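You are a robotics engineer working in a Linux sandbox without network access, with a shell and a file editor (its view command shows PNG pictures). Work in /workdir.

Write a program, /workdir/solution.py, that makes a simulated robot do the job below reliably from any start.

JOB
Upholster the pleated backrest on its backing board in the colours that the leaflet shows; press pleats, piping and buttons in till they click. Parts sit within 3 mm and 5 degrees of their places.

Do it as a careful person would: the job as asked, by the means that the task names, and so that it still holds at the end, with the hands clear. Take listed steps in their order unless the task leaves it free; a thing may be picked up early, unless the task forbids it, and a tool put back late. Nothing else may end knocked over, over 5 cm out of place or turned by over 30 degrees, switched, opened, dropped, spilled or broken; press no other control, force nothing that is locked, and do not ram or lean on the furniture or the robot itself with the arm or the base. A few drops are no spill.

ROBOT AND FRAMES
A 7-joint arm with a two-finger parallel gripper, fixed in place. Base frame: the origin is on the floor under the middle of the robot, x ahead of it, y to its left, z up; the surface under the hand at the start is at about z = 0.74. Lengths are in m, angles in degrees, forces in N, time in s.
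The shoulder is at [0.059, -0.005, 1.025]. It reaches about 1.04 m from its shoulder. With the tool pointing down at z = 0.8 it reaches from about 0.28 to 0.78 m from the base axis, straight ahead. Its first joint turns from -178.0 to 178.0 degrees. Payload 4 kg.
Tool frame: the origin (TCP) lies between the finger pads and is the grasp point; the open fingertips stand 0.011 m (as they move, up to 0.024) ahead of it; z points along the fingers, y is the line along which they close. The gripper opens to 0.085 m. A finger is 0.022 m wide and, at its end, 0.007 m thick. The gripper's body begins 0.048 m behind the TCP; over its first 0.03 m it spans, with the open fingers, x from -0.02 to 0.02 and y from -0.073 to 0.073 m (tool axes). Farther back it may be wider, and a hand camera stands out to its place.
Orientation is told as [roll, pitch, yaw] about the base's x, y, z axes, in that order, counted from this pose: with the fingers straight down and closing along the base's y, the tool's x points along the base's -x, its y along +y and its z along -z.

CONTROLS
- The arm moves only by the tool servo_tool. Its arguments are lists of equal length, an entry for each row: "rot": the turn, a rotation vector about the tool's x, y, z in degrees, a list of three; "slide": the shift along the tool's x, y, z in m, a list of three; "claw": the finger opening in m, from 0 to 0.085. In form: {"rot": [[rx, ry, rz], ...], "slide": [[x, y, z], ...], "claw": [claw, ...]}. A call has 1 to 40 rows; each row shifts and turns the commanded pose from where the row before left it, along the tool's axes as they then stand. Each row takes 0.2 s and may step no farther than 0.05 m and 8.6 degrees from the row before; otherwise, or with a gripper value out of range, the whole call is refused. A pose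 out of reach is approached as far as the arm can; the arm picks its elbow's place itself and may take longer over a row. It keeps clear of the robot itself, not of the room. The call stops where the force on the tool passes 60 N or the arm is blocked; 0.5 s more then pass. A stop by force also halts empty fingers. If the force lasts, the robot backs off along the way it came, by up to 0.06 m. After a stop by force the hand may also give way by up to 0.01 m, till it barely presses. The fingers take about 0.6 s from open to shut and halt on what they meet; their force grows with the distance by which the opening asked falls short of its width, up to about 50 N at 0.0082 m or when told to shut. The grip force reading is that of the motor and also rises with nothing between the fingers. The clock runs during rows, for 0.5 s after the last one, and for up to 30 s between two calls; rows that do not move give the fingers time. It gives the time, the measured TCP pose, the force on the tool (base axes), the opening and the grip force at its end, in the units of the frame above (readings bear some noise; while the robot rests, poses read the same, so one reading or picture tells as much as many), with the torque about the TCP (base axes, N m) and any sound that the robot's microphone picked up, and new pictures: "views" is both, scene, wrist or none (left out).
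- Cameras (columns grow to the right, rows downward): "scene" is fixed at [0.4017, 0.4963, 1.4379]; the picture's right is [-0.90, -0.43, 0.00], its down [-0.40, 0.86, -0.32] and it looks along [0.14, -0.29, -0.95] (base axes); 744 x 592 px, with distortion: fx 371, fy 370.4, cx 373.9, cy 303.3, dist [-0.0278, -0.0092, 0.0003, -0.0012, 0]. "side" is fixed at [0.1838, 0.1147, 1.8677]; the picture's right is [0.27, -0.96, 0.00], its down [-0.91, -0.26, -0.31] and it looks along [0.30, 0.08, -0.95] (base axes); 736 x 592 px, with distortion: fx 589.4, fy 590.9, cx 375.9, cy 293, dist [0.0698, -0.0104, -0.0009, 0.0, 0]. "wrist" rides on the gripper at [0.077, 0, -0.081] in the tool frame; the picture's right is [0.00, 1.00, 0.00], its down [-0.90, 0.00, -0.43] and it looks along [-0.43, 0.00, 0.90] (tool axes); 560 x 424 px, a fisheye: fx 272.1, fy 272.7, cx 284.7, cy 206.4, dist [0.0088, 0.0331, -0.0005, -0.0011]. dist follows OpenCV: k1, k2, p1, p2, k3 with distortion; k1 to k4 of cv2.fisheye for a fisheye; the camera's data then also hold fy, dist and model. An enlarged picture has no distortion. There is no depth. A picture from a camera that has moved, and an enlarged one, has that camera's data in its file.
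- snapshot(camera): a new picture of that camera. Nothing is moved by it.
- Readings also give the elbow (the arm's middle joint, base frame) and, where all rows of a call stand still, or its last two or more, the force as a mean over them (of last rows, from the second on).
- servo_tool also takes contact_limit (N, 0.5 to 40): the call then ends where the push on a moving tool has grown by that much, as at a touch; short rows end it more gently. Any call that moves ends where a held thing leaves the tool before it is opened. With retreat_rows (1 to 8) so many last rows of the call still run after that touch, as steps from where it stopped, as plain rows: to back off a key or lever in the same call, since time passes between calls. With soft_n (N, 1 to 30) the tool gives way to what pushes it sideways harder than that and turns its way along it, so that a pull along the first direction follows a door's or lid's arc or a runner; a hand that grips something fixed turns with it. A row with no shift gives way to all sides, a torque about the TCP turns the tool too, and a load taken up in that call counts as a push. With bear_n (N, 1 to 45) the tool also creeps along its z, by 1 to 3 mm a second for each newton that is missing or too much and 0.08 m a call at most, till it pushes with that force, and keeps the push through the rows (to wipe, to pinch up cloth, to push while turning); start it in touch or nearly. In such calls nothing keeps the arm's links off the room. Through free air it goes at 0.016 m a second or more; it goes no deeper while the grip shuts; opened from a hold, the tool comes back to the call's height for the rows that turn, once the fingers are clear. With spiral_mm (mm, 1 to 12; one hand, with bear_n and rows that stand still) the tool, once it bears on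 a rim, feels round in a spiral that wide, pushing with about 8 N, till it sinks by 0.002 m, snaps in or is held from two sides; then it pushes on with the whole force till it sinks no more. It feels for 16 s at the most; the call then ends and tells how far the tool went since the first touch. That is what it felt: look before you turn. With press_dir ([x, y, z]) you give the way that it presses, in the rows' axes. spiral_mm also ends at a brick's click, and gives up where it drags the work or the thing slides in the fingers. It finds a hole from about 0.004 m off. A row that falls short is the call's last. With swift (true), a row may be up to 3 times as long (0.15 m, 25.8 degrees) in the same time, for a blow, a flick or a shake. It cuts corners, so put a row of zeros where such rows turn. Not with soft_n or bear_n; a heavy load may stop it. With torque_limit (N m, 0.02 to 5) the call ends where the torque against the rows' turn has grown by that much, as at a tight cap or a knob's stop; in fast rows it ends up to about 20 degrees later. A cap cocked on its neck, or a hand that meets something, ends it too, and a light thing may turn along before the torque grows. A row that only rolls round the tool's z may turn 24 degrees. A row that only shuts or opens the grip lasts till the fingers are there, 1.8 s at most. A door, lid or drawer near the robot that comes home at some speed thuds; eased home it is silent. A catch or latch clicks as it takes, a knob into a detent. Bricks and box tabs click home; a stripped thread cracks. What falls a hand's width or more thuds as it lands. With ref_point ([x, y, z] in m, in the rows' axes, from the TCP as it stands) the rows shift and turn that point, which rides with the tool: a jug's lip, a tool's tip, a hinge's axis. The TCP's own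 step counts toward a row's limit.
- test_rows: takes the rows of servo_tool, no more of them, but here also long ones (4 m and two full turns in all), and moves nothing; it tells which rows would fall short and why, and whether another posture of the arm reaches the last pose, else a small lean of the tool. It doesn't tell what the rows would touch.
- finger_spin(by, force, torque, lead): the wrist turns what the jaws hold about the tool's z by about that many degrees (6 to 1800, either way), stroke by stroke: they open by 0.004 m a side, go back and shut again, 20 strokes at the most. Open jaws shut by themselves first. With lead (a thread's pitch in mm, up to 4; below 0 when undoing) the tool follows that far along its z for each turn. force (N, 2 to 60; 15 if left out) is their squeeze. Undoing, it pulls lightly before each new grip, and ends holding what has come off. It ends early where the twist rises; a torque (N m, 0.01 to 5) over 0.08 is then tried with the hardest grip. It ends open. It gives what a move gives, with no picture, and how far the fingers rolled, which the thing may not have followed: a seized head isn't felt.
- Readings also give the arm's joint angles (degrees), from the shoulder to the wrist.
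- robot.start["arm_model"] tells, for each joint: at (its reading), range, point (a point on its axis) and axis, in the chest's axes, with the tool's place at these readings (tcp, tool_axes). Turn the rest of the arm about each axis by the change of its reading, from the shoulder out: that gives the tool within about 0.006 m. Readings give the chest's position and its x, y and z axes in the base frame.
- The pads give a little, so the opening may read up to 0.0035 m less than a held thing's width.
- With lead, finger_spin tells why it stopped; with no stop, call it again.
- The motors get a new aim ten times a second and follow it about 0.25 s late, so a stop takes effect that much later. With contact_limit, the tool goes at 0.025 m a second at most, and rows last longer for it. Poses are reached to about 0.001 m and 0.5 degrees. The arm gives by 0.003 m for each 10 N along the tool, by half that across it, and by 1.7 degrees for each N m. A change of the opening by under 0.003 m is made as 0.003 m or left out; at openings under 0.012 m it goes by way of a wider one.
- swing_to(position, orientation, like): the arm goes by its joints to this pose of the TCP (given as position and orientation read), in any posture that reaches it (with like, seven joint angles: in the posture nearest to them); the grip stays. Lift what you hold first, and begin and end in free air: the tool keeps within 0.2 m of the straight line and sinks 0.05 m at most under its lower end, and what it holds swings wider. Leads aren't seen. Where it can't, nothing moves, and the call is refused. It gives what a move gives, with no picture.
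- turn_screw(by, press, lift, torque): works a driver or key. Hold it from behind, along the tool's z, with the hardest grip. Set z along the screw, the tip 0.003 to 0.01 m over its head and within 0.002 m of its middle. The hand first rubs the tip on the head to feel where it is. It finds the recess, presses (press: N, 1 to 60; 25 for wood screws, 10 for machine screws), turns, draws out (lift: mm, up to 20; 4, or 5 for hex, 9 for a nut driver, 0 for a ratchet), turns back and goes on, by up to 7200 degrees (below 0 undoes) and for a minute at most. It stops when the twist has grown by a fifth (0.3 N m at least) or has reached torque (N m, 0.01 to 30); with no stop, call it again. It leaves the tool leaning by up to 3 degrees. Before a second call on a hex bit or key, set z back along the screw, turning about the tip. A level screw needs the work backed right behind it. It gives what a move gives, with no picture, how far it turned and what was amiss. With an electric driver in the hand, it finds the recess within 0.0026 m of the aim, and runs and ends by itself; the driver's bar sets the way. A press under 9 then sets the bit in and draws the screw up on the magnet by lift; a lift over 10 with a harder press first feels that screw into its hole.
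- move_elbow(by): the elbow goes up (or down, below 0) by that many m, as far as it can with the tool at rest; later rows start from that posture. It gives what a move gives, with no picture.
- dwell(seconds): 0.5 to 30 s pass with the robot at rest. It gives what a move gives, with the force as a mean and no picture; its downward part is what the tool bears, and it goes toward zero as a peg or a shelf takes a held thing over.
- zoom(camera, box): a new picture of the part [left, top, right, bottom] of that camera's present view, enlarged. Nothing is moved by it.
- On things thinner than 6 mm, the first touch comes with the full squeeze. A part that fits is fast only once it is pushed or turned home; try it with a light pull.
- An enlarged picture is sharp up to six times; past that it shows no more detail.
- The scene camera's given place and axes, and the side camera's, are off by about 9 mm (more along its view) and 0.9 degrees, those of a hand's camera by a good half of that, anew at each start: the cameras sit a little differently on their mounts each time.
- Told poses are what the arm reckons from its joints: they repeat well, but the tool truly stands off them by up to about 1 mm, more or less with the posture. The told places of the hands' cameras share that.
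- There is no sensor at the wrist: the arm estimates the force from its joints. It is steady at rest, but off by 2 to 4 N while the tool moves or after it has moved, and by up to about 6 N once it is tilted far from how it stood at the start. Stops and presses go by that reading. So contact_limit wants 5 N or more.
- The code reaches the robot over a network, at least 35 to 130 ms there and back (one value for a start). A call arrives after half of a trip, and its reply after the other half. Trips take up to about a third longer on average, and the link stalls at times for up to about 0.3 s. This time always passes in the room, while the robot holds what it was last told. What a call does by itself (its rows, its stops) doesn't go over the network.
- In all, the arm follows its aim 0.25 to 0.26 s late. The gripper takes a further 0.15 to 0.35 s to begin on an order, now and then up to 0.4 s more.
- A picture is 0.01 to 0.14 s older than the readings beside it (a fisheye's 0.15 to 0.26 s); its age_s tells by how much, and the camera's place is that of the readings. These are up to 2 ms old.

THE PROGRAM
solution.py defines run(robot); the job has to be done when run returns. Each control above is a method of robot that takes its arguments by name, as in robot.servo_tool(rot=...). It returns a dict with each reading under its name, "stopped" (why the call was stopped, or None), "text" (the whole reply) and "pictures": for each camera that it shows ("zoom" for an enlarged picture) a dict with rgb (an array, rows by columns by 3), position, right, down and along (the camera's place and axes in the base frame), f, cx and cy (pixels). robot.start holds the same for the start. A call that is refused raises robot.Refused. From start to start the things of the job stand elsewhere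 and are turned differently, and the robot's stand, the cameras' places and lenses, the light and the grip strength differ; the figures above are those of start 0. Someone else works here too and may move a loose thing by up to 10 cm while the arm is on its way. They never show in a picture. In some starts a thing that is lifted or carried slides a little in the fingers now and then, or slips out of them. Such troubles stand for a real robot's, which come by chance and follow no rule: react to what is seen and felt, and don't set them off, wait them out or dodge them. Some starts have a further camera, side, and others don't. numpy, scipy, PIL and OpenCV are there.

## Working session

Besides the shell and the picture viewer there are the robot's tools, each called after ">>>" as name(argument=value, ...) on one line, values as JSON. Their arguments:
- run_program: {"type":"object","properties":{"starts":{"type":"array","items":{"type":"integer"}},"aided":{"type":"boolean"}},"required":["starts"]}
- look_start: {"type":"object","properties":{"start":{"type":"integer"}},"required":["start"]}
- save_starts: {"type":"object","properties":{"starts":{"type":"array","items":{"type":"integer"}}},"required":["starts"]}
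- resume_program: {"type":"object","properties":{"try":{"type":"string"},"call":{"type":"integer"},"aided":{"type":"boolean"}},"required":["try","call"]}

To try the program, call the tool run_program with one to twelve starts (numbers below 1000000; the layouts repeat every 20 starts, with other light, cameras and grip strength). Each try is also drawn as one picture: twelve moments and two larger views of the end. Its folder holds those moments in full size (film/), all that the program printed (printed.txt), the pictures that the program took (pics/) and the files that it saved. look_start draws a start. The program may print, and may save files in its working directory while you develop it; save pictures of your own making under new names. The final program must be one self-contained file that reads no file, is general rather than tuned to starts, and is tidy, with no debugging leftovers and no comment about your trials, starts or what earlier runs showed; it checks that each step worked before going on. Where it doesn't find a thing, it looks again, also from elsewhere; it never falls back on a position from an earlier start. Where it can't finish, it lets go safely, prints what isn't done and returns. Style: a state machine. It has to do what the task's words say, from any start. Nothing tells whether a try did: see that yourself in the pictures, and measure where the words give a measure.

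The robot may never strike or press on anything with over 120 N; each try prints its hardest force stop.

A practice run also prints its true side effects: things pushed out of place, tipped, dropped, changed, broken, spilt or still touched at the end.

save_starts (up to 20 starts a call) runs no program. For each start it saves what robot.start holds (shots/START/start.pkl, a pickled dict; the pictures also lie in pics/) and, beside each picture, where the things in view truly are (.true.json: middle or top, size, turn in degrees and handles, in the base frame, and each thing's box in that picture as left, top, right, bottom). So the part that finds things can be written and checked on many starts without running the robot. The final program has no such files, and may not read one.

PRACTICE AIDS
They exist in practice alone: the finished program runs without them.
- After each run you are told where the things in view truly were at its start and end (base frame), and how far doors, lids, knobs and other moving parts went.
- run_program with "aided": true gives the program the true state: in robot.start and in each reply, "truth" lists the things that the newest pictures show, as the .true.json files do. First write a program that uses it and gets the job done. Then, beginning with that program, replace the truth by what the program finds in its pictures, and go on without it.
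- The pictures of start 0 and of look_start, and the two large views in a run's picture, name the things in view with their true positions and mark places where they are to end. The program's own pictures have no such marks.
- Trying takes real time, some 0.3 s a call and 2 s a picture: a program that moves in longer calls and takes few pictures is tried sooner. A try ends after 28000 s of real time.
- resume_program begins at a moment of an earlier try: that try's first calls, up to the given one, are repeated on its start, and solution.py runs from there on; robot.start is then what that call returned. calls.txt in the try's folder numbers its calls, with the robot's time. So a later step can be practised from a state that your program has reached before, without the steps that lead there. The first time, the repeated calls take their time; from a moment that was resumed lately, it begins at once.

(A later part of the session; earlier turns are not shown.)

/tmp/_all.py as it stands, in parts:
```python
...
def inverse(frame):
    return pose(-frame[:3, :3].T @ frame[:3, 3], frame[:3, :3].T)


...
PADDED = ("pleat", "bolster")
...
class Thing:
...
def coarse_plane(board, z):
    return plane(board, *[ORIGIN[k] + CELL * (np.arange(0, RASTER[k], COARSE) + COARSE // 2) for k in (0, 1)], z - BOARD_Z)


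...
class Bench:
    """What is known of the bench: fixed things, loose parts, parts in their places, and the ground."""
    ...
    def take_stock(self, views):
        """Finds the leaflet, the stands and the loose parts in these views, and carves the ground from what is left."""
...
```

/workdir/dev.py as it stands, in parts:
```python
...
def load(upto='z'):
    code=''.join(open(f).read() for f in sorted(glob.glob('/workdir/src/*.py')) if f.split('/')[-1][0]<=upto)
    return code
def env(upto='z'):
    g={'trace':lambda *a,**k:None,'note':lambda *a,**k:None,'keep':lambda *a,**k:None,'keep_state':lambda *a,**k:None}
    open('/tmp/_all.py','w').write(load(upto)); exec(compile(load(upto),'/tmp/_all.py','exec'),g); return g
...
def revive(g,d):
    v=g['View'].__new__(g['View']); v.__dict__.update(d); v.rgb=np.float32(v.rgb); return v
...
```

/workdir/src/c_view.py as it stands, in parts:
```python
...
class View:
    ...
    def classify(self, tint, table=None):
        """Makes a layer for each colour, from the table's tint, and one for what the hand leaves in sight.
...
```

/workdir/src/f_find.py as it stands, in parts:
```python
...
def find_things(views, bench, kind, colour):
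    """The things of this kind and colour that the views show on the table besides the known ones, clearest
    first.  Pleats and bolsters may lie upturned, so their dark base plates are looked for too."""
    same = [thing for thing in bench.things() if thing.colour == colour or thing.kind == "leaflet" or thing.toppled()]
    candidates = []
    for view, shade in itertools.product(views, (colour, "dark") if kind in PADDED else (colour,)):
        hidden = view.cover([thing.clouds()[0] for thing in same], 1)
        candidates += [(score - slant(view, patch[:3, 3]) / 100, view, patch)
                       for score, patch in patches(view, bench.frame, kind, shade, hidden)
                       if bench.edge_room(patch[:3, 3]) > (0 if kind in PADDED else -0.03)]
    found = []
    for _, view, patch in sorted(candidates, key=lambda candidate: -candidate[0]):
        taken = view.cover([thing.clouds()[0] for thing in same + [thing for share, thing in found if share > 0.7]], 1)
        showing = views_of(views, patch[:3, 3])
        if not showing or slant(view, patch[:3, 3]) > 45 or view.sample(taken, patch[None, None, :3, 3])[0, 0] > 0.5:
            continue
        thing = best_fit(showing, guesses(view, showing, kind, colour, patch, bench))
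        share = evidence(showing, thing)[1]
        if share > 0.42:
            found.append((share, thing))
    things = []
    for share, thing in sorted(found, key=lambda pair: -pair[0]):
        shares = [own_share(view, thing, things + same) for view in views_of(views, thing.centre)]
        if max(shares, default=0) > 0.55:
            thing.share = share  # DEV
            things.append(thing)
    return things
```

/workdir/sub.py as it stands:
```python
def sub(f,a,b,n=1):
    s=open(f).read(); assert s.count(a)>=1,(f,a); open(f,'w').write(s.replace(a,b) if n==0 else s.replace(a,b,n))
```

```bash
cd /workdir && cat src/c_view.py src/j_look.py; cat t45.py t36.py t10.py t44.py
```

```text
# ---------------------------------------------------------------------------------------------
# Pictures
# ---------------------------------------------------------------------------------------------

CAMERA_ON_TOOL = frame_from([0.077, 0, -0.081], Y, [-0.43, 0, 0.903])


class View:
    """One picture with its camera; for the hand camera also the tool's pose and the finger gap."""

    def __init__(self, picture, tool=None, gap=None):
        self.rgb = np.asarray(picture["rgb"], np.float32)
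        self.told = pose(picture["position"] if tool is None else (tool @ CAMERA_ON_TOOL)[:3, 3],
                         np.column_stack([picture[k] for k in ("right", "down", "along")]))
        self.focal = np.array([picture["f"], picture.get("fy", picture["f"])])
        self.centre = np.array([picture["cx"], picture["cy"]])
        self.lens = np.r_[picture.get("dist", []), np.zeros(5)][:5]
        self.fisheye = picture.get("model") == "fisheye"
        self.tool, self.gap, self.camera = tool, gap, self.told
        self.layers = {}

    def remount(self, mount):
        """Corrects the hand camera's place by its mounting error, a pose in the tool's frame."""
        self.camera = self.tool @ mount @ inverse(self.tool) @ self.told

    def project(self, points):
        """Pixel (column, row) of each point; far outside the picture for points that it cannot show."""
        seen = (np.asarray(points, float) - self.camera[:3, 3]) @ self.camera[:3, :3]
        k, off = self.lens, np.hypot(seen[..., 0], seen[..., 1]) + 1e-12
        angle = np.arctan2(off, seen[..., 2])
        if self.fisheye:
            a2 = angle ** 2
            radius = angle * (1 + a2 * (k[0] + a2 * (k[1] + a2 * (k[2] + a2 * k[3]))))
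        else:
            radius = np.tan(np.minimum(angle, 1.0))
            radius = radius * (1 + k[0] * radius ** 2 + k[1] * radius ** 4)
        pixels = seen[..., :2] * (radius / off)[..., None] * self.focal + self.centre
        return np.where((angle < (1.15 if self.fisheye else 1.0))[..., None], pixels, -1e4)

    def sample(self, layer, points, outside=0.0):
        """The values of a per-pixel layer where these points (rows x columns x 3) are seen."""
        pixels = self.project(points).astype(np.float32)
        return cv2.remap(layer, pixels, None, cv2.INTER_LINEAR, borderValue=[outside] * 4)

    def shows(self, points, border=2):
        pixels = self.project(points)
        return np.all((pixels > border) & (pixels < np.array(self.rgb.shape[1::-1]) - border), -1)

    def cover(self, clouds, grow):
        """A layer that is 1 wherever one of these convex clouds of points is seen, grown by some pixels."""
        layer = np.zeros(self.rgb.shape[:2], np.uint8)
        for cloud in clouds:
            pixels = self.project(cloud)
            pixels = pixels[np.abs(pixels).max(1) < 5000]
            if len(pixels) > 2:
                cv2.fillConvexPoly(layer, cv2.convexHull(pixels.round().astype(np.int32)), 1)
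        return np.float32(cv2.dilate(layer, disc(grow)))

    def classify(self, tint, table=None):
        """Makes a layer for each colour, from the table's tint, and one for what the hand leaves in sight.
        Off the table, given as points on it, only what is brighter than the floor counts as white."""
        rgb = cv2.GaussianBlur(self.rgb, (0, 0), 0.7)
        red, blue = np.moveaxis(np.float32(chroma(rgb) - tint), -1, 0)
        light, lit = rgb[..., 1], ramp(rgb.max(-1), 18, 32)
        green = ramp(np.hypot(red, blue), 0.14, 0.08) * lit
        wood = ramp(red, 0.2, 0.32) * ramp(blue, 0, -0.08) * ramp(red, 0.95, 0.75) * lit
        known = light[green + wood > 0.8]
        level = np.percentile(known, 60) if len(known) > 0.02 * light.size else 130
        plain = np.maximum(ramp(np.hypot(red - 0.22, blue - 0.1), 0.16, 0.08), ramp(rgb.min(-1), 215, 240))
        white = ramp(light / level, 0.55, 0.95)
        if table is not None:
            off = self.cover([table], 0) + green == 0
            floor = np.percentile(light[off], 85) if off.sum() > 500 else level
            white = np.where(off, ramp(light / floor, 1.03, 1.18), white)
        hand = self.cover([apply(self.tool, piece) for piece in finger_pieces(self.gap)], self.focal[0] / 90)
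        self.layers = {
            "green": green, "wood": wood,
            "white": np.float32(plain * white),
            "grey": plain * ramp(light / level, 0.25, 0.45) * ramp(light / level, 1.45, 1.25),
            "dark": plain * ramp(light / level, 0.9, 0.65),
            "blue": ramp(blue, 0.22, 0.42) * ramp(red, -0.45, -0.25) * lit,
            "teal": ramp(red, -0.12, -0.42) * ramp(blue, 0, 0.1) * lit,
            "red": ramp(red, 0.5, 0.85) * ramp(blue, -0.2, -0.05) * lit,
            "sight": (1 - hand) * np.float32(ndimage.maximum_filter(self.rgb.max(-1), 5) > 6)}

    def admit_shade(self):
        """Lets steps in brightness count as edges too, for things in the hand's shadow."""
        self.layers["light"] = 1.5 * np.log(cv2.GaussianBlur(self.rgb, (0, 0), 1).mean(-1) + 15)


def ramp(values, zero, one):
    return np.clip((values - zero) / (one - zero), 0, 1)


def disc(radius):
    return cv2.getStructuringElement(cv2.MORPH_ELLIPSE, (2 * int(radius) + 1,) * 2)


def plane(frame, xs, ys, z=0.0):
    """A raster of points in the frame's plane at height z."""
    return apply(frame, grid(xs, ys, [z])[:, :, 0])


def chroma(rgb):
    """The logarithms of red over green and blue over green, which shade leaves much as they are."""
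    logs = np.log(rgb + 5)
    return logs[..., ::2] - logs[..., 1:2]


def commonest(colours, red_range, blue_range):
    """The commonest chroma within these ranges, or None if there is hardly any."""
    counts, reds, blues = np.histogram2d(*colours.T, bins=40, range=[red_range, blue_range])
    if counts.sum() < 0.01 * len(colours) + 1:
        return None
    i, j = np.unravel_index(ndimage.gaussian_filter(counts, 1.5).argmax(), counts.shape)
    near = np.linalg.norm(colours - [reds[i], blues[j]], axis=1) < 0.06
    return np.median(colours[near], 0)


def table_chroma(views):
    pixels = np.concatenate([cv2.blur(view.rgb, (3, 3))[::3, ::3].reshape(-1, 3) for view in views])
    return commonest(chroma(pixels[pixels[:, 1] > 60]), (-0.45, -0.1), (-0.3, 0.03))


# ---------------------------------------------------------------------------------------------
# Close looks: at the leaflet, at a part before it is taken, and at a part in the hand
# ---------------------------------------------------------------------------------------------

def read_leaflet(view, leaflet):
    """The pleats' colours along the board's y, as the leaflet's plan from above shows them between its
    four red lines; None if this view does not tell."""
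    points = plane(leaflet.frame @ turn(Y, -60), np.arange(0, 0.11, 0.0005), np.arange(-0.235, 0.235, 0.0005))
    shown = {colour: cv2.blur(view.sample(view.layers[colour], points), (3, 40)) for colour in ("red", "blue", "teal")}
    shown["white"] = view.shows(points) - np.max(list(shown.values()), 0)
    best = (0.3, None, None)
    for pitch in range(22, 46):
        comb = [np.roll(shown["red"], -(k * pitch // 2), 1) for k in range(-4, 5)]
        score = cv2.blur(np.min(comb[1::2], 0) - np.max(comb[::2], 0), (1, 15))
        if score.max() > best[0]:
            best = score.max(), np.unravel_index(score.argmax(), score.shape), pitch
    if best[1] is None:
        return None
    _, (row, column), pitch = best

    def clarity(colours):
        return min(shown[colour][row].take(column + (k - 2) * pitch + np.arange(-5, 6), mode="clip").mean()
                   for k, colour in enumerate(colours))

    colours = max(itertools.permutations([colour for kind, colour, count in KIT for _ in range(count) if kind == "pleat"]), key=clarity)
    note("leaflet", best, colours, clarity(colours))  # DEV
    return colours if clarity(colours) > 0.35 else None


def screened(relief, eye, thing):
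    """The share of the thing that the relief hides from this eye."""
    points = thing.clouds()[0][::5] + 0.003 * Z
    rays = points[:, None] + np.linspace(0.03, 0.5, 25)[:, None] * (eye - points)[:, None]
    return (relief.under(rays) > rays[..., 2]).any(1).mean()


def two_views(pilot, bench, thing, tool):
    """A wide view of the thing from aside, and a close one from just behind or above this tool pose."""
    behind = tool @ shift(0, 0, -HOVER)
    if not pilot.arm.model.in_reach(behind, 0.006):
        behind = raised(tool, 0.05)
    second = ((behind @ CAMERA_ON_TOOL)[:3, 3] - thing.centre) * [1, 1, 0]
    asides = [0.06 * turn(Z, yaw)[:3, 0] for yaw in range(0, 360, 45)]
    aside = min(asides, key=lambda aside: screened(bench.relief(thing), thing.centre + aside + 0.2 * Z, thing)
                - 4 * min(0.1, np.linalg.norm(aside - second)) + 0.1 * unit(aside) @ unit(thing.centre))
    side = unit((tool[:3, 0] + tool[:3, 2]) * [1, 1, 0] if tool[2, 0] > 0.3 else tool[:3, 0] * [1, 1, 0])
    sides = [turn(Z, yaw)[:3, :3] @ side for yaw in (0, 50, -50, 100, -100, 180)]
    pilot.travel(bench, pilot.vantage(bench, thing.centre, 0.2, sides, aside), claw=OPEN)
    views = [pilot.wide_view()]
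    pilot.hover(bench, behind, claw=OPEN)
    return views + [pilot.close_view(apply(thing.frame, thing.points), 80)]


def find_again(views, bench, thing):
    """The thing as these views show it, where it was thought to be or nearby; None if it is gone.
    The bench does not list it."""
    patch = pose(thing.clouds()[0].mean(0), level_axes(thing))
    found = best_fit(views, [thing, *guesses(views[0], views, thing.kind, thing.colour, patch, bench)])
    note("refit", thing.kind, (found.centre - thing.centre) * 1000, "up", found.frame[2, :3], "z", found.centre[2], [evidence([v], found) for v in views])  # DEV
    shares = [own_share(view, found, []) for view in views]
    hidden = screened(bench.relief(), views[-1].camera[:3, 3], found)
    if evidence(views, found)[1] > 0.5 and max(shares) > 0.5 and shares[-1] + 0.7 * hidden > 0.5:
        return found, True
    nearby = sorted(find_things(views, bench, thing.kind, thing.colour), key=lambda other: np.linalg.norm(other.centre - thing.centre))
    return (nearby or [None])[0], False


def refit_neighbours(views, things, thing):
    """These things, with those that lie close to this one fitted anew where the views bear that out."""
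    def refitted(other):
        if not other.spans(thing.centre, thing.half[0] + 0.05):
            return other
        moved = slide_fit(views, other, 0.005)
        return moved if evidence(views, moved)[0] > max(5, evidence(views, other)[0] + 2) else other

    return [refitted(other) for other in things]


def squared(thing, tool):
    """The thing's frame in the tool's, once the jaws have centred it and turned it square."""
    held = inverse(tool) @ thing.frame
    across = held[1, :3] * ([0, 0, 1] if abs(held[1, 2]) > 0.7 else [thing.kind == "button", 1, 0])
    across, along = held[:3, :3] @ unit(across), held[:3, 2 if thing.kind == "button" else 0]
    pivot = held[:3, 3] + along * (along @ (0.015 * Z - held[:3, 3]))
    held = turn_about(pivot, np.cross(across, Y), angle_between(across, Y)) @ held
    return shift(0, -held[1, 3], 0) @ held


def in_hand(view, thing, far=0.0):
    """The held thing as the view shows it: much as expected, unless it has clearly slid in the fingers
    or was caught up to so far off along its length.  None if it is not to be seen."""
    def merit(other):
        return support(view, other).sum() if thing.kind == "button" else evidence([view], other)[0]

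    axes, pads = view.tool[:3, :3], apply(view.tool, 0.015 * Z)
    if thing.kind == "button":
        view.admit_shade()
    steady = fit([view], thing, (1.5, 0.5, 0.7, 3, 1, 1), axes, 0.004)
    starts = [shift(way * thing.frame[:3, 0]) for way in np.arange(-far, far + 0.001, 0.012)]
    starts += [shift(axes @ [x, 0, z]) for x in (-0.006, 0, 0.006) for z in (0, 0.007, 0.014)]
    starts += [turn_about(pads, axes[:, 1], swing) for swing in (-25, -12, 12, 25)]
    slid = max((fit([view], thing.at(start @ thing.frame), (6, 0.7, 5, 5, 8, 1.5), axes, 0.008) for start in starts),
               key=lambda other: merit(other) - 100 * apart(other.frame, thing.frame))
    note("in hand", thing.kind, [(axes.T @ (t.centre - thing.centre) * 1000, np.degrees(rotation_between(view.tool, t.frame @ inverse(thing.frame) @ view.tool)).round(1), np.round([merit(t), evidence([view], t)[1]], 2)) for t in (steady, slid)])  # DEV
    best = slid if merit(slid) > (1.22 if thing.kind == "button" else 1.1) * max(0, merit(steady)) + 4 else steady
    return best if evidence([view], best)[1] > 0.2 else None


def hole_near(view, frame, within):
    """The hole in the frame's plane that is nearest to its origin, or None."""
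    return min(dark_spots(view, frame, np.zeros(3), within), key=lambda spot: np.linalg.norm(spot - frame[:3, 3]), default=None)


def by_its_holes(view, bolster):
    """The bolster shifted along itself so that the hole in best view lies where that is seen; or None."""
    holes = [bolster.frame @ shift(x, 0, bolster.pieces[0].high[2]) for x in (-0.1, 0, 0.1)]
    along = bolster.frame[:3, 0]
    hole = min(holes, key=lambda hole: abs(along @ (hole[:3, 3] - view.camera[:3, 3]) + 0.02 * along @ view.tool[:3, 0]))
    spots = [spot - hole[:3, 3] for spot in dark_spots(view, hole, np.zeros(3), 0.05)]
    spots = [spot for spot in spots if abs(spot @ bolster.frame[:3, 1]) < 0.003]
    note("holes", np.array(spots) * 1000)  # DEV
    return bolster.at(shift(along * (along @ spots[0])) @ bolster.frame) if spots else None


import sys
from t24 import *
run,k=sys.argv[1],int(sys.argv[2])
d,b=state(run,k); 
V=[dev.revive(globals(),v) for v in d['views']]; pts=coarse_plane(b.frame,.74)[b.table]
for v in V: v.classify(d['tint'],pts)
rack=Thing('rack','wood',b.frame@shift(-.015,-.408,-.009)); b.stands=b.stands[:1]; b.loose=[]
for v in V:
    print([ (round(float(s),2),(apply(inverse(b.frame),p[:3,3])*1000).round().tolist(),round(slant(v,p[:3,3]))) for s,p in patches(v,b.frame,'rack','wood',v.cover([t.clouds()[0] for t in (b.board,b.leaflet,b.stands[0])],1))])
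S=views_of(V,rack.centre); f=slide_fit(S,rack); print([evidence([v],f) for v in S],[own_share(v,f,[]) for v in S],(inverse(b.frame)@f.frame)[:3,3])
montage([dev.draw(globals(),v,[f]) for v in S],3,'v/w.png',.9)
# re-run take_stock on kept stock views: run k [picture centre]
import dev,pickle,glob,sys,time
globals().update(dev.env('k')); from montage import montage
def stock(run,k):
    d=pickle.load(open(glob.glob(f'runs/{run}/k{k:03d}_*.pkl')[0],'rb')); V=[dev.revive(globals(),v) for v in d['views']]
    b=Bench(d['frame']); b.table=d['table']; pts=coarse_plane(b.frame,.74)[b.table]; b.placed=[Thing(*t[:3]) for t in d['placed']]
    for v in V: v.classify(d['tint'],pts)
    t0=time.time(); b.take_stock(V); print(run,k,round(time.time()-t0),'s',[(t.kind[0]+t.colour[0],t.centre.round(3).tolist(),round(t.frame[2,2],2),round(t.share,2)) for t in b.loose if t.kind in('pleat','bolster')])
    return b,V
if __name__=='__main__':
    for k in sys.argv[2].split(','): b,V=stock(sys.argv[1],int(k))
    T=[t for t in b.loose if t.toppled()]
    if T: montage([dev.draw(globals(),v,T) for v in views_of(V,T[0].centre,3)],3,'v/w.png',.9)
import dev,pickle,sys,time
globals().update(dev.env('h'))
np.set_printoptions(precision=1,suppress=True,linewidth=170)
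from montage import montage
for a in sys.argv[1:]:
    i=int(a.split('start')[-1])%20; S,V,bench=dev.stock(globals(),i,a if '_' in a else None); T=dev.truth(i); t0=time.time()
    bench.take_stock(V); known=bench.things()
    out=' '.join(f'{t.kind[:2]}{t.share:.2f}' for t in bench.stands+bench.loose if t.share<.7)+f' n={len(bench.stands+bench.loose)}'
    err=[]
    for t in T:
        c=[k for k in known if k.kind in t['name'].replace('piping','')]
        cen=lambda k: apply(k.frame,[0,0,-.022]) if k.kind=='button' else k.centre
        k=min(c,key=lambda k:np.linalg.norm(cen(k)-t['centre'])); e=(cen(k)-t['centre'])*1000; dt=angle_between(k.frame[:3,2],Z)-t['tilt']
        if np.linalg.norm(e)>3 or abs(dt)>6: err.append(f"{k.kind}{e}tilt{t['tilt']}{dt:+.0f}")
    print(a,f'{time.time()-t0:.0f}s',out,*err)
    pickle.dump(dict(frame=bench.frame,table=bench.table,ground=bench.ground[::5,::5].copy(),things=[(k.kind,k.colour,k.frame,k.share) for k in bench.stands+bench.loose]),open(f'v/bench_{a}.pkl','wb'))
    if len(sys.argv)==2: montage([dev.draw(globals(),v,known[2:],1.2,(40,0,520,330),True) for v in V],3,'v/w.png'); cv2.imwrite('v/r.png',dev.relief_pic(globals(),bench))
import sys,time,re
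from t24 import *
np.set_printoptions(precision=3,suppress=True)
run='036_start133'
st=pickle.load(open(glob.glob(f'runs/{run}/k001_survey.pkl')[0],'rb'))['start']
class R: start=st
ims=[]
for k in (33,36,40):
    arm=Arm(R); d,b=state(run,k); V=[dev.revive(globals(),v) for v in d['views']]; pts=coarse_plane(b.frame,.74)[b.table]
    for v in V: v.classify(d['tint'],pts)
    p=Thing(*d['part'][:3]); b.loose=[t for t in b.loose if apart(t.frame,p.frame)>1e-6]
    part,sure=find_again(V,b,p); old=b.stands[1]; b.stands=refit_neighbours(V,b.stands,part); b.loose.append(part); rack=b.stands[1]
    print(k,'rack',(inverse(b.frame)@old.frame)[:3,3]*1000,(inverse(b.frame)@rack.frame)[:3,3]*1000,(inverse(b.frame)@rack.frame)[1,0])
    pl=plan_placing(b.relief(part),arm,part,Thing(*d['todo'][0][:3])); g=pl[1]; print(g.tool[:3,3],g.opening)
    im=dev.draw(globals(),V[1],[part])
    for c in rack.clouds()[1:]:
        top=c[c[:,2]>c[:,2].mean()]; cv2.polylines(im,[cv2.convexHull(V[1].project(top).astype(np.int32))],True,(255,0,255),1)
    for c in finger_pieces(g.opening)[:2]: cv2.polylines(im,[cv2.convexHull(V[1].project(apply(g.tool,c[:4])).astype(np.int32))],True,(0,255,0),1)
    print(apply(g.tool,finger_pieces(g.opening)[0][:4])[:,2],apply(g.tool,finger_pieces(g.opening)[1][:4])[:,2])
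    ims.append(im)
montage(ims,3,'v/w.png',.9)
```

```bash
cd /workdir && cat src/i_plan.py
```

```text
# ---------------------------------------------------------------------------------------------
# Planning how to take a part and where the hand has to bring it
# ---------------------------------------------------------------------------------------------

PLEAT_PITCH = 0.062
SLACKS = [(0.007, 0.005, 0.0), (0.004, 0.003, 0.3), (0.0025, 0.002, 1.0), (0.0015, 0.001, 2.5)]
RELEASE_SLACK = {"pleat": 0.0035, "bolster": 0.002, "strip": 0.004, "button": 0.007}
MOST_DROP = {"pleat": 0.008, "bolster": 0.014, "strip": 0.016, "button": 0.012}
STRIP_LEAN, SHANK_OUT, SHANK_TIP = 33, 0.018, (0, 0, -0.052)


def places(board, colours):
    """Every part in its place, in the leaflet's order; colours are the pleats', along the board's y."""
    def part(kind, colour, x, y, z, yaw=0):
        return Thing(kind, colour, board @ shift(x, y, z) @ turn(Z, yaw))

    return ([part("pleat", colours[k + 2], 0, k * PLEAT_PITCH, 0.018) for k in (0, 1, -1, 2, -2)]
            + [part("strip", "red", 0, k * PLEAT_PITCH, 0.0165) for k in (1.5, 0.5, -0.5, -1.5)]
            + [part("bolster", "white", x, 0, 0.02, 90) for x in (0.098, -0.098)]
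            + [part("button", "blue", x, y, 0.0443) for x, y, _ in BOARD_HOLES[::-1]])


class Grasp:
    """A tool pose that pinches a thing.  give: how far it may rise; final: whether it serves for placing;
    skew: by how much the fingers close askew to the thing, as seen from above."""

    def __init__(self, tool, width, give, cost, final=False, skew=0):
        self.tool, self.width, self.give, self.final, self.skew = tool, width, give, final, skew
        self.cost, self.opening = cost + (skew / 18) ** 2, None


def pinch(thing, contacts, toward, pitch, roll, depth):
    """The tool pose, and the width, for pinching two contact points given in the thing's frame.  The camera
    is on the side of toward, the fingers point that way by pitch, and their tips pass the contacts by depth."""
    first, second = apply(thing.frame, contacts)
    forward = np.array([first[1] - second[1], second[0] - first[0], 0])
    axes = frame_from(np.zeros(3), forward * np.sign(forward @ toward), -Z) @ turn(X, roll) @ turn(Y, pitch)
    width, deeper = np.abs((second - first) @ axes[:3, 1:3])
    return shift((first + second) / 2) @ axes @ shift(0, 0, deeper / 2 + depth - tip_reach(width)), width


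def long_pinches(thing):
    """Grasps across a pleat, bolster or strip, however it lies."""
    upright, sideways = thing.frame[2, 2] > 0.75, abs(thing.frame[2, 2]) < 0.75
    height, by_end = thing.pieces[0].high[2], sideways and thing.kind == "strip"
    if sideways:
        contacts, depth, give = np.array([-height * Z, height * Z]), 0.004, 0.0035
    elif thing.upturned():
        contacts, depth, give = thing.pieces[1].high * [[0, -1, 1], [0, 1, 1]], 0.0005, 0.003
    else:
        depth, give = {"pleat": (0.01, 0.009), "bolster": (0.0025, 0.005), "strip": (0.003, 0.002)}[thing.kind]
        level = height - (0.004 if thing.kind == "strip" else 0.011) if upright else 0
        contacts = np.array([-thing.half[1] * Y, thing.half[1] * Y]) + level * Z
    offsets = {"pleat": (0.02, 0.04, 0.055), "bolster": (0.031, 0.062, 0.093), "strip": (0.025, 0.045, 0.056, 0.063)}[thing.kind]
    for side, pitch, roll in itertools.product((-1, 1), (0, 15, -15, 30, -30, 45, -45, 55, -55), range(-24, 25, 8)):
        tool, width = pinch(thing, contacts, side * thing.frame[:3, 0], pitch, roll, depth)
        tool = tool @ shift(0.008 * np.clip(pitch / 30, -1, 1), 0, 0)
        askew = abs(90 - angle_between(tool[:3, 2], thing.frame[:3, :3] @ (contacts[1] - contacts[0])))
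        if askew >= 25:
            continue
        for offset in (0, *offsets, *np.negative(offsets)):
            final = askew < 12 and abs(offset) > 0.05 if by_end else askew < 5 and upright and abs(offset) < 0.7 * thing.half[0]
            cost = (pitch / 30) ** 2 + (askew / 16) ** 2 + 10 * abs(offset) * (not by_end or not final)
            there = shift(offset * thing.frame[:3, 0]) @ tool
            yield Grasp(there, width, give, cost, final and abs(pitch) < 50)
            if by_end and abs(pitch) > 20 and abs(offset) < 0.05:
                for skew in (-30, -15, 15, 30):
                    yield Grasp(turn_about(apply(thing.frame, offset * X), Z, skew) @ there, width, give, cost, skew=skew)


def standing_pinches(button):
    """Grasps across the head of a button that stands in a hole."""
    for yaw, pitch in itertools.product(range(0, 360, 15), (0, 20, 40, -20)):
        spun = button.at(button.frame @ turn(Z, yaw))
        tool, width = pinch(spun, [-0.011 * Y, 0.011 * Y], spun.frame[:3, 0], pitch, 0, 0.003)
        yield Grasp(tool, width, 0.002 + 0.0001 * abs(pitch), (pitch / 30) ** 2, True)


def lying_pinches(button, ways):
    """Grasps of a lying button: across its head, across its shank, or over its head from top to underside.
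    A way gives the camera's side, the fingers' pitch, roll and skew, and their offset along the pads' width."""
    shank = -button.frame[:3, 2]
    level = button.at(frame_from(button.centre, Z, -shank))
    for side, pitch, roll, skew, offset in ways:
        final = side > 0 and pitch > 25 and not skew
        cost = ((pitch - 41 * final) / 30) ** 2 + (roll / 18) ** 2 + (offset / 0.007) ** 2
        about = turn_about(button.centre, shank, roll)
        tool = about @ pinch(level, [-0.011 * Y, 0.011 * Y], side * shank, side * pitch, 0, 0.0075)[0]
        yield Grasp(turn_about(button.centre, Z, skew) @ tool @ shift(0.004 * final + offset, 0, 0), 0.022, 0.0055, cost, final, skew)
        for down in (0.02 + offset, 0.036 + offset) if abs(roll) < 20 else ():
            tool = about @ pinch(level, [[0, -0.003, -down], [0, 0.003, -down]], side * shank, pitch, 0, 0.004)[0]
            yield Grasp(turn_about(button.centre + down * shank, Z, skew) @ tool @ shift(0.008 * np.clip(pitch / 30, -1, 1), 0, 0),
                        0.006, 0.0025, cost + 0.5 + 20 * down, skew=skew)
        if abs(skew) < 20:
            tool = pinch(level, [[0.005, 0, -0.004], [0.005, 0, 0.0073]], side * level.frame[:3, 1], 0, roll / 2, 0.001)[0]
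            yield Grasp(turn_about(button.centre, Z, skew) @ turn_about(button.centre, shank, pitch) @ tool @ shift(offset, 0, 0),
                        0.012, 0.0015, cost + 2.5, skew=skew)


def pinches(thing, final):
    """Yields sets of grasps to try: the usual ones, then, for a lying button in a tight spot, many odd ones."""
    if thing.kind != "button":
        yield long_pinches(thing)
    elif thing.frame[2, 2] > 0.8:
        yield standing_pinches(thing)
    else:
        yield lying_pinches(thing, itertools.product(
            (1, -1), (41, 52, 30, 20, 10, 0, -10, -20, -30, -45), (0, -12, 12, -24, 24), (0, -15, 15, -30, 30), (0,)))
        if not final:
            dice, count = np.random.default_rng(0), 3000
            yield lying_pinches(thing, zip(dice.choice((1, -1), count),
                                           *(dice.triangular(-most, 0, most, count) for most in (65, 36, 60)),
                                           dice.uniform(-0.008, 0.008, count)))


def with_room(relief, own, grasp):
    """The grasp with the opening, and at the height, that leave the fingers most room; or None."""
    width, best = grasp.width, None
    least = relief.rise(grasp.tool, width, 0.001) + 0.001
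    while grasp.skew and least < grasp.give and own.rise(raised(grasp.tool, max(least, 0)), width + 0.003, 0) > 0:
        width += 0.003
        if width > OPEN - 0.014:
            return None
    for slack, margin, penalty in SLACKS[::-1] if least < grasp.give else ():
        rise = max(0, least, relief.rise(grasp.tool, width + 2 * slack, margin) + 0.001)
        cost = grasp.cost + penalty + 0.6 * rise / grasp.give
        if rise >= grasp.give:
            break
        if best is None or cost < best.cost:
            best = copy.copy(grasp)
            best.tool, best.opening, best.cost = raised(grasp.tool, rise), width + 2 * slack, cost
    return best


def grasps(relief, arm, thing, final):
    """Yields the grasps for which there is room around the thing, the safest of each set first."""
    own = relief.only(thing)
    for candidates in pinches(thing, final):
        queue = []
        for grasp in candidates:
            if (grasp.final or not final) and arm.model.can_land(grasp.tool):
                grasp.cost += arm.reluctance(grasp.tool)
                heapq.heappush(queue, (grasp.cost, len(queue), grasp))
        while queue:
            _, number, grasp = heapq.heappop(queue)
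            if grasp.opening is not None:
                yield grasp
            elif grasp := with_room(relief, own, grasp):
                heapq.heappush(queue, (grasp.cost, number, grasp))


def entry_frames(place, held):
    """The part's frames at which the hand may let it go into its place, each with a cost.
    held is the part's frame in the tool's."""
    if place.kind == "button":
        return [(raised(place.frame, SHANK_OUT) @ turn(Z, yaw), 0) for yaw in range(0, 360, 20)]
    ways = [place.frame, place.frame @ turn(Z, 180)]
    if place.kind != "strip":
        return [(way, 0) for way in ways]
    if abs(held[1, 2]) < 0.7:
        return [(way @ shift(out, 0, 0), 0) for way in ways for out in (-0.005, 0.005)]
    end = np.sign(inverse(held)[0, 3])
    return [(way @ shift(end * out, -0.00035 * side, 0.0077) @ turn(X, -side * STRIP_LEAN) @ shift(0, 0, 0.0165), 20 * out)
            for way in ways for side in (-1, 1) for out in (0.03, 0.038, 0.046)]


def entry(relief, arm, place, held, width, start):
    """(cost, tool pose) for letting the held thing go into its place, coming from the pose start; or None."""
    options = []
    for frame, cost in entry_frames(place, held):
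        tool = frame @ inverse(held)
        leaning = angle_between(frame[:3, 2], Z) > 10
        rise = max(0, relief.rise(tool, width + 2 * RELEASE_SLACK[place.kind], 0.001))
        if tool[2, 2] < -0.25 and rise <= (0 if leaning else MOST_DROP[place.kind]) and arm.model.can_land(tool):
            inward = unit((arm.model.shoulder - tool[:3, 3]) * [1, 1, 0]) @ tool[:3, 2]
            cost += 60 * rise + 0.5 * max(0, inward) + 0.4 * np.linalg.norm(rotation_between(start, tool)) ** 0.3
            options.append((cost, raised(tool, rise)))
    return easiest(arm, options)


def plan_placing(relief, arm, thing, place):
    """(cost, grasp) for taking the thing straight to its place, or None."""
    best = None
    for grasp in itertools.islice(grasps(relief, arm, thing, True), 40):
        if best is not None and grasp.cost + 0.5 > best[0]:
            break
        into = entry(relief, arm, place, inverse(grasp.tool) @ thing.frame, grasp.width, grasp.tool)
        onto = into and easiest(arm, [(grasp.cost + into[0], grasp.tool)])
        if onto and (best is None or onto[0] < best[0]):
            best = onto[0], grasp
    return best


def plan_taking(relief, arm, thing):
    """(cost, grasp) of the safest grasp of any sort, or None."""
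    options, found = ((grasp.cost, grasp.tool, grasp) for grasp in grasps(relief, arm, thing, False)), []
    for _ in range(6):
        if best := easiest(arm, itertools.islice(options, 25)):
            found.append(best[::2])
            if best[0] < 5:
                break
    return min(found, key=lambda plan: plan[0], default=None)


def way_inward(bench, tool, opening, load, wanted):
    """Level tool poses that lead a load round whatever is in the way till it is so far inside the table's
    edge, or as far as may be; none if it is there already."""
    if bench.edge_room(apply(tool, load)).min() > wanted:
        return []
    half, relief = 30, bench.relief()
    shifts = plane(np.eye(4), *[np.arange(-half, half + 1) * 0.005] * 2)[:, :, None]
    carried, fingers, body = (apply(tool, points) + shifts for points in (load, finger_points(round(1000 * opening)), HAND_BODY))
    hits = [sum((relief.under(points, margin + extra) > points[..., 2]).sum(-1)
                for points, extra in ((carried, 0), (fingers, 0), (body, 0.005))) for margin in (0, 0.005)]
    room = np.minimum(bench.edge_room(carried).min(-1), wanted)
    toll = np.where((hits[0] > hits[0][half, half]) | (room < room[half, half] - 0.007), np.inf, 0.001 + 0.0005 * hits[1])
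    cost = np.full(toll.shape, np.inf)
    for _ in range(2 * half):
        cost[half, half] = 0
        cost = np.minimum(cost, toll + ndimage.grey_erosion(cost, structure=-0.0004 * np.array([[1, 0, 1], [0, 0, 0], [1, 0, 1]])))
    cell = np.unravel_index((cost - room).argmin(), cost.shape)
    path = []
    while cost[cell] > 0:
        path.insert(0, shift(shifts[cell]) @ tool)
        around = [tuple(near) for near in np.clip(grid(*[[-1, 0, 1]] * 2).reshape(-1, 2) + cell, 0, 2 * half)]
        cell = min(around, key=lambda near: cost[near])
    return path


def free_spots(bench, arm, thing):
    """Points of the table with room around them and in easy reach, the best first."""
    points = coarse_plane(bench.frame, TABLE_Z)
    free = bench.table & (bench.relief(thing).under(points) < TABLE_Z + 0.002)
    room = ndimage.distance_transform_edt(free) * COARSE * CELL
    away = np.linalg.norm((points - arm.model.shoulder)[..., :2], axis=-1)
    cost = (0.6 * np.linalg.norm(points - thing.centre, axis=-1) + 0.6 * np.linalg.norm(points - bench.frame[:3, 3], axis=-1)
            + 3 * np.abs(away - 0.5) - 12 * np.minimum(room, 0.07))
    cost[room < 0.03] = np.inf
    spots = []
    while np.isfinite(cost).any() and len(spots) < 10:
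        spots.append(points[np.unravel_index(cost.argmin(), cost.shape)])
        cost[np.linalg.norm(points - spots[-1], axis=-1) < 0.04] = np.inf
    return spots


def lies_free(bench, thing, moved, margin):
    """Whether the thing, moved so, is on the table and clear of everything else."""
    points = apply(moved.frame, thing.points)
    return (np.mean(bench.edge_room(points) > 0) > 0.9
            and np.mean(bench.relief(thing).under(points, margin) > moved.heights()[0] + 0.008) < 0.02)


def set_downs(thing):
    """The turns with which a part may be put down, each with the one that it then settles into.  It is put
    as it lay, or leant so far that it rolls on: from its face to its side, or from its side to its base."""
    lay, level = pose(axes=thing.frame[:3, :3]), pose(axes=level_axes(thing))
    if thing.upturned():
        return [(level @ turn(X, side * 114), level @ turn(X, side * 84)) for side in (-1, 1)]
    if thing.toppled():
        return [(level @ turn(X, np.sign(thing.frame[2, 1]) * 34), level)]
    if thing.kind == "button" and thing.frame[2, 2] > 0.8:
        lay = turn(thing.frame[:3, 1], 50) @ lay
    return [(lay, lay)]


def way_out(thing, tool):
    """The step that takes the opened fingers off a parked part: up, or out from under one that rolls on."""
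    return -0.045 * tool[:3, 2] if thing.toppled() else 0.03 * Z


def plan_parking(bench, arm, thing, place, held, opening):
    """(tool pose, thing) for putting the held thing down on a free spot from which it can be taken well."""
    relief, found = bench.relief(thing), []
    for rank, spot in enumerate(free_spots(bench, arm, thing)):
        options = []
        for yaw, turns in itertools.product(range(-180, 180, 30), set_downs(thing)):
            put, parked = (thing.at(shift(spot) @ turn(Z, yaw) @ axes @ shift(-thing.points.mean(0))).resting_on(TABLE_Z) for axes in turns)
            tool = put.frame @ inverse(held)
            rise = max(0, relief.rise(np.array([tool, shift(way_out(thing, tool)) @ tool]), opening, 0.005).max() + 0.001)
            if rise < 0.018 and lies_free(bench, thing, parked, 0.016) and (ease := easiest(arm, [(0, tool)], 1)):
                options.append((ease[0] + abs(yaw) / 300 + 150 * rise + 0.1 * rank, raised(tool, rise), parked))
        for cost, tool, parked in sorted(options, key=lambda option: option[0])[:5]:
            plan = plan_taking(relief, arm, parked) if parked.toppled() else plan_placing(relief, arm, parked, place)
            found.append((cost + (plan[0] if plan else 10), tool, parked))
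            if plan and plan[0] < 1.5:
                break
        if found and min(option[0] for option in found) < 2 + 0.3 * rank:
            break
    return min(found, key=lambda option: option[0])[1:] if found else None


def stroke(bench, arm, thing, contact, direction, distance):
    """(cost, first pose, last pose) for pushing the thing so far at the contact point with shut fingers, or None.
    Their tips go down to the thing's foot, or only just hook over its edge."""
    relief, options = bench.relief(thing), []
    edge = relief.only(thing).under(contact, 0.005)
    outward = unit((contact - arm.model.shoulder) * [1, 1, 0])
    tips = np.concatenate([skin(piece, 0.002) for piece in finger_pieces(0)[:4]])
    for yaw, lean, level in itertools.product(range(0, 360, 90), (0, 15, 30, 45, 52, 58, 64), (thing.heights()[0] + 0.0015, edge - 0.0045)):
        tool = shift(contact) @ turn(np.cross(outward, Z), lean) @ turn(Z, yaw) @ frame_from(tip_reach(0) * Z, direction, -Z)
        tool = raised(tool, level - apply(tool, tips)[:, 2].min())
        low = [point for point in apply(tool, tips) if point[2] < max(edge, level + 0.001)] - contact
        aside = np.cross(Z, direction)
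        tool = shift(-direction * (low @ direction).max() - aside * (low @ aside).mean()) @ tool
        path = np.array([shift(direction * way) @ tool for way in np.linspace(-0.004, distance, 12)])
        if arm.model.can_land(path[0]) and arm.model.can_land(path[-1]):
            rise = max(0, relief.rise(path, 0, 0.002).max() + 0.001)
            if level + rise < edge - 0.003:
                cost = (lean / 40) ** 2 + 100 * (level + rise - thing.heights()[0]) + arm.reluctance(path[0])
                options.append((cost, raised(path[0], rise), raised(path[-1], rise)))
    return easiest(arm, options)


def shoves(thing):
    """Ways to push a thing along or across: (contact point, direction, offset from its middle)."""
    along = unit(thing.frame[:3, 2 if thing.kind == "button" else 0] * [1, 1, 0])
    cloud = np.concatenate(thing.clouds()) - thing.centre
    for direction in along, -along:
        yield thing.centre + direction * (cloud @ direction).min(), direction, 0
        across = np.cross(Z, direction)
        for offset in (0,) if thing.kind == "button" else (0, -0.8 * thing.half[0], 0.8 * thing.half[0]):
            yield thing.centre + offset * direction + across * (cloud @ across).min(), across, offset


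def shoved(thing, direction, offset, distance):
    """The thing after a push across it: straight on at its middle, else swung about a point beyond that."""
    if not offset:
        return thing.at(shift(distance * direction) @ thing.frame)
    beyond = -np.sign(offset) * 0.4 * thing.half[0]
    pivot = thing.centre + beyond * np.cross(direction, Z)
    return thing.at(turn_about(pivot, Z, np.degrees(np.arctan(distance / (offset - beyond)))) @ thing.frame)


def plan_pushing(bench, arm, thing):
    """(cost, first pose, last pose, thing after it) of a push that frees the thing or brings it nearer, or None."""
    def distance_of(part):
        return np.linalg.norm((apply(part.frame, part.points) - arm.model.shoulder)[:, :2], axis=1).min()

    options = []
    for contact, direction, offset in shoves(thing):
        for distance in (0.025, 0.05, 0.075, 0.11):
            steps = [shoved(thing, direction, offset, way) for way in np.linspace(0.012, distance + 0.005, 6)]
            push = all(lies_free(bench, thing, step, 0) for step in steps) and stroke(bench, arm, thing, contact, direction, distance)
            if not push:
                break
            plan = plan_taking(bench.relief(thing), arm, steps[-1])
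            gain = distance_of(thing) - distance_of(steps[-1])
            if plan or gain > 0.015:
                options.append((push[0] + (plan[0] if plan else 14 - 20 * gain) + 5 * distance, *push[1:], steps[-1]))
            if plan and plan[0] < 1:
                break
    return min(options, key=lambda option: option[0], default=None)


def blocks(thing, place):
    """Whether the thing lies where this part, or the fingers that bring it, have to go."""
    points = apply(inverse(place.frame) @ thing.frame, thing.points)
    return bool(np.all(np.abs(points[:, :2]) < place.half[:2] + 0.012, 1).any())


def has_landed(part, place):
    """Whether the part only needs pressing home; a strip may still stick out of its gap lengthwise."""
    there = inverse(place.frame) @ part.frame
    slack = {"strip": (0.06, 0.01, 0.012), "button": (0.004, 0.015, 0.012)}.get(part.kind, (0.002, 0.003, 0.007))
    askew = abs(there[1, 0]) * part.half[0]
    return there[2, 2] > 0.8 and np.all(np.abs(there[:3, 3]) + askew * Y < slack)


def plan_step(bench, arm, place, favourite):
    """What to do next toward filling this place: (action, part, first tool pose, plan)."""
    spares = [part for part in bench.loose if part.like(place)]
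    blockers = [part for part in bench.loose if blocks(part, place)]
    if not spares:
        raise Trouble(f"no {place.colour} {place.kind} is in sight")
    options = []

    def consider(action, part, plan, penalty):
        if plan:
            first = plan[1].tool if isinstance(plan[1], Grasp) else plan[1]
            options.append((plan[0] + penalty - 1.5 * (part is favourite), action, part, first, plan[1:]))

    def nothing_below(cost):
        return all(option[0] > cost for option in options)

    for part in spares:
        if blockers == [part] and has_landed(part, place):
            tool = upright_tool(bench, arm, place.frame)
            consider("settle", part, (3 * arm.reluctance(tool), tool), -2)
        if blockers in ([], [part]):
            consider("place", part, plan_placing(bench.relief(part), arm, part, place), 0)
    parts = [part for part in blockers if part not in spares] or blockers or spares
    for part in parts if nothing_below(4.5) else ():
        consider("park", part, plan_taking(bench.relief(part), arm, part), 4)
    for part in parts if nothing_below(8) else ():
        consider("push", part, plan_pushing(bench, arm, part), 6)
    for part, other in itertools.product(parts, bench.loose) if nothing_below(12) else ():
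        if other not in parts and other.spans(part.centre, 0.1) and plan_taking(bench.relief(part, other), arm, part):
            consider("park", other, plan_taking(bench.relief(other), arm, other), 9)
    note("options", [(round(float(o[0]), 1), o[1], o[2].kind, o[2].centre[:2].round(3).tolist()) for o in options])  # DEV
    if not options:
        raise Trouble(f"the hand cannot get at a {parts[0].kind}")
    return min(options, key=lambda option: option[0])[1:]


def upright_tool(bench, arm, frame):
    """The better upright tool pose that has its x along the frame's and its shut fingertips on the origin."""
    tools = [frame_from(frame[:3, 3] + tip_reach(0) * Z, side * frame[:3, 0], -Z) for side in (1, -1)]
    costs = [0.2 * np.linalg.norm(rotation_between(arm.tool, tool)) + 5 * (bench.relief().overlap(tool, HAND_BODY, 0.015) > 0)
             for tool in tools]
    best = easiest(arm, zip(costs, tools), np.inf)
    return best[1] if best else tools[0]
```

```bash
cd /workdir && cp -r src bak/src_036 && cat sub.py && python3 - <<'E'
from sub import sub
sub('src/c_view.py','''            "sight": (1 - hand) * np.float32(ndimage.maximum_filter(self.rgb.max(-1), 5) > 6)}
''','''            "sight": (1 - hand) * np.float32(ndimage.maximum_filter(self.rgb.max(-1), 5) > 6)}
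        self.layers["laden"] = np.minimum(1, wood + self.layers["red"] + self.layers["grey"])
''')
sub('src/f_find.py','''    first.  Pleats and bolsters may lie upturned, so their dark base plates are looked for too."""
''','''    first.  Pleats and bolsters may lie upturned, so their dark base plates are looked for too; the rack may
    be largely hidden under its strips."""
''')
sub('src/f_find.py','''    for view, shade in itertools.product(views, (colour, "dark") if kind in PADDED else (colour,)):
''','''    for view, shade in itertools.product(views, [colour] + ["dark"] * (kind in PADDED) + ["laden"] * (kind == "rack")):
''')
sub('src/f_find.py','''        if max(shares, default=0) > 0.55:
''','''        if max(shares, default=0) > (0.25 if kind == "rack" else 0.55):
''')
E
cat > t46.py <<'E'
# stands found in kept stock views
import dev,pickle,glob,sys,time
globals().update(dev.env('k')); from montage import montage
for f in sorted(sum((glob.glob(f'runs/{r}/k*_stock.pkl') for r in sys.argv[1:]),[])):
    d=pickle.load(open(f,'rb'))
    if not d.get('views'): continue
    V=[dev.revive(globals(),v) for v in d['views']]
    b=Bench(d['frame']); b.table=d['table']; pts=coarse_plane(b.frame,.74)[b.table]; b.placed=[Thing(*t[:3]) for t in d['placed']]
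    for v in V: v.classify(d['tint'],pts)
    t0=time.time(); b.take_stock(V); print(f,round(time.time()-t0),'s',len(b.stands+b.loose+b.placed),[(t.kind,(inverse(b.frame)@t.frame)[:3,3].round(4).tolist(),round(t.share,2)) for t in b.stands],flush=True)
E
export OMP_NUM_THREADS=1; (python3 t46.py 036_start133 > v/a.txt 2>&1 &) ; python3 t10.py 033_start102 036_start133; sleep 20; cat v/a.txt
```

```text
def sub(f,a,b,n=1):
    s=open(f).read(); assert s.count(a)>=1,(f,a); open(f,'w').write(s.replace(a,b) if n==0 else s.replace(a,b,n))
033_start102 38s  n=19
036_start133 34s ra0.65 n=19
runs/036_start133/k024_stock.pkl 26 s 19 [('holder', [0.0756, 0.4122, 0.013], np.float64(0.99)), ('rack', [-0.0144, -0.4083, -0.009], np.float64(0.85))]
runs/036_start133/k034_stock.pkl 19 s 19 [('holder', [0.0755, 0.4119, 0.0129], np.float64(1.0)), ('rack', [-0.0148, -0.408, -0.009], np.float64(0.94))]
runs/036_start133/k037_stock.pkl 18 s 19 [('holder', [0.0756, 0.4117, 0.013], np.float64(0.98)), ('rack', [-0.0145, -0.4078, -0.009], np.float64(0.95))]
runs/036_start133/k039_stock.pkl 20 s 19 [('holder', [0.0751, 0.4121, 0.013], np.float64(0.97)), ('rack', [-0.0145, -0.4082, -0.009], np.float64(0.93))]
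```

```bash
cd /workdir && grep -n "blocked\|TROUBLE\|== \|STEP" runs/036_start133/printed.txt | sed -n '60,150p' | cut -c1-220; cat tr.sh st.sh
```

```text
#!/bin/bash
# context of each trouble: run [before] [which]
grep -v '^   e' /workdir/runs/$1/log.txt | grep -vE '^(options|== choose)' | sed -e 's/mean force: [^|]*//' -e "s/'final': //;s/'width': /w/;s/'give': /g/;s/'skew': /sk/;s/'cost': /c/;s/'opening': /o/" | awk -v B=${2:-10} -v W=${3:-0} '{L[NR]=$0} /^TROUBLE/{n++; if(W==0||W==n){print "--- " n; for(i=NR-B;i<=NR;i++) print L[i]}}' | cut -c1-${4:-200}
#!/bin/bash
# steps & troubles, compact: run [tail]
grep -E "^(STEP|TROUBLE|SWING|inward|keep .* (stock|look))" /workdir/runs/$1/log.txt | sed -e "s/'final': //;s/'width': /w/;s/'give': /g/;s/'skew': /sk/;s/'cost': /c/;s/'opening': /o/;s/^STEP //" | awk '/^keep/{k=$2" "$3" "$4; if($3=="stock")print k; next} {key=$1$2$3; if(k~/look/){print $0" @"k; k=""} else if($1!~/^[0-9]/) print}' | tail -${2:-30} | cut -c1-150
```

```bash
cd /workdir && grep -n -B8 -A14 "blocked" runs/036_start133/printed.txt | cut -c1-260 | head -80; grep -l "blocked" runs/03*/printed.txt
```

```text
runs/033_start116/printed.txt
```

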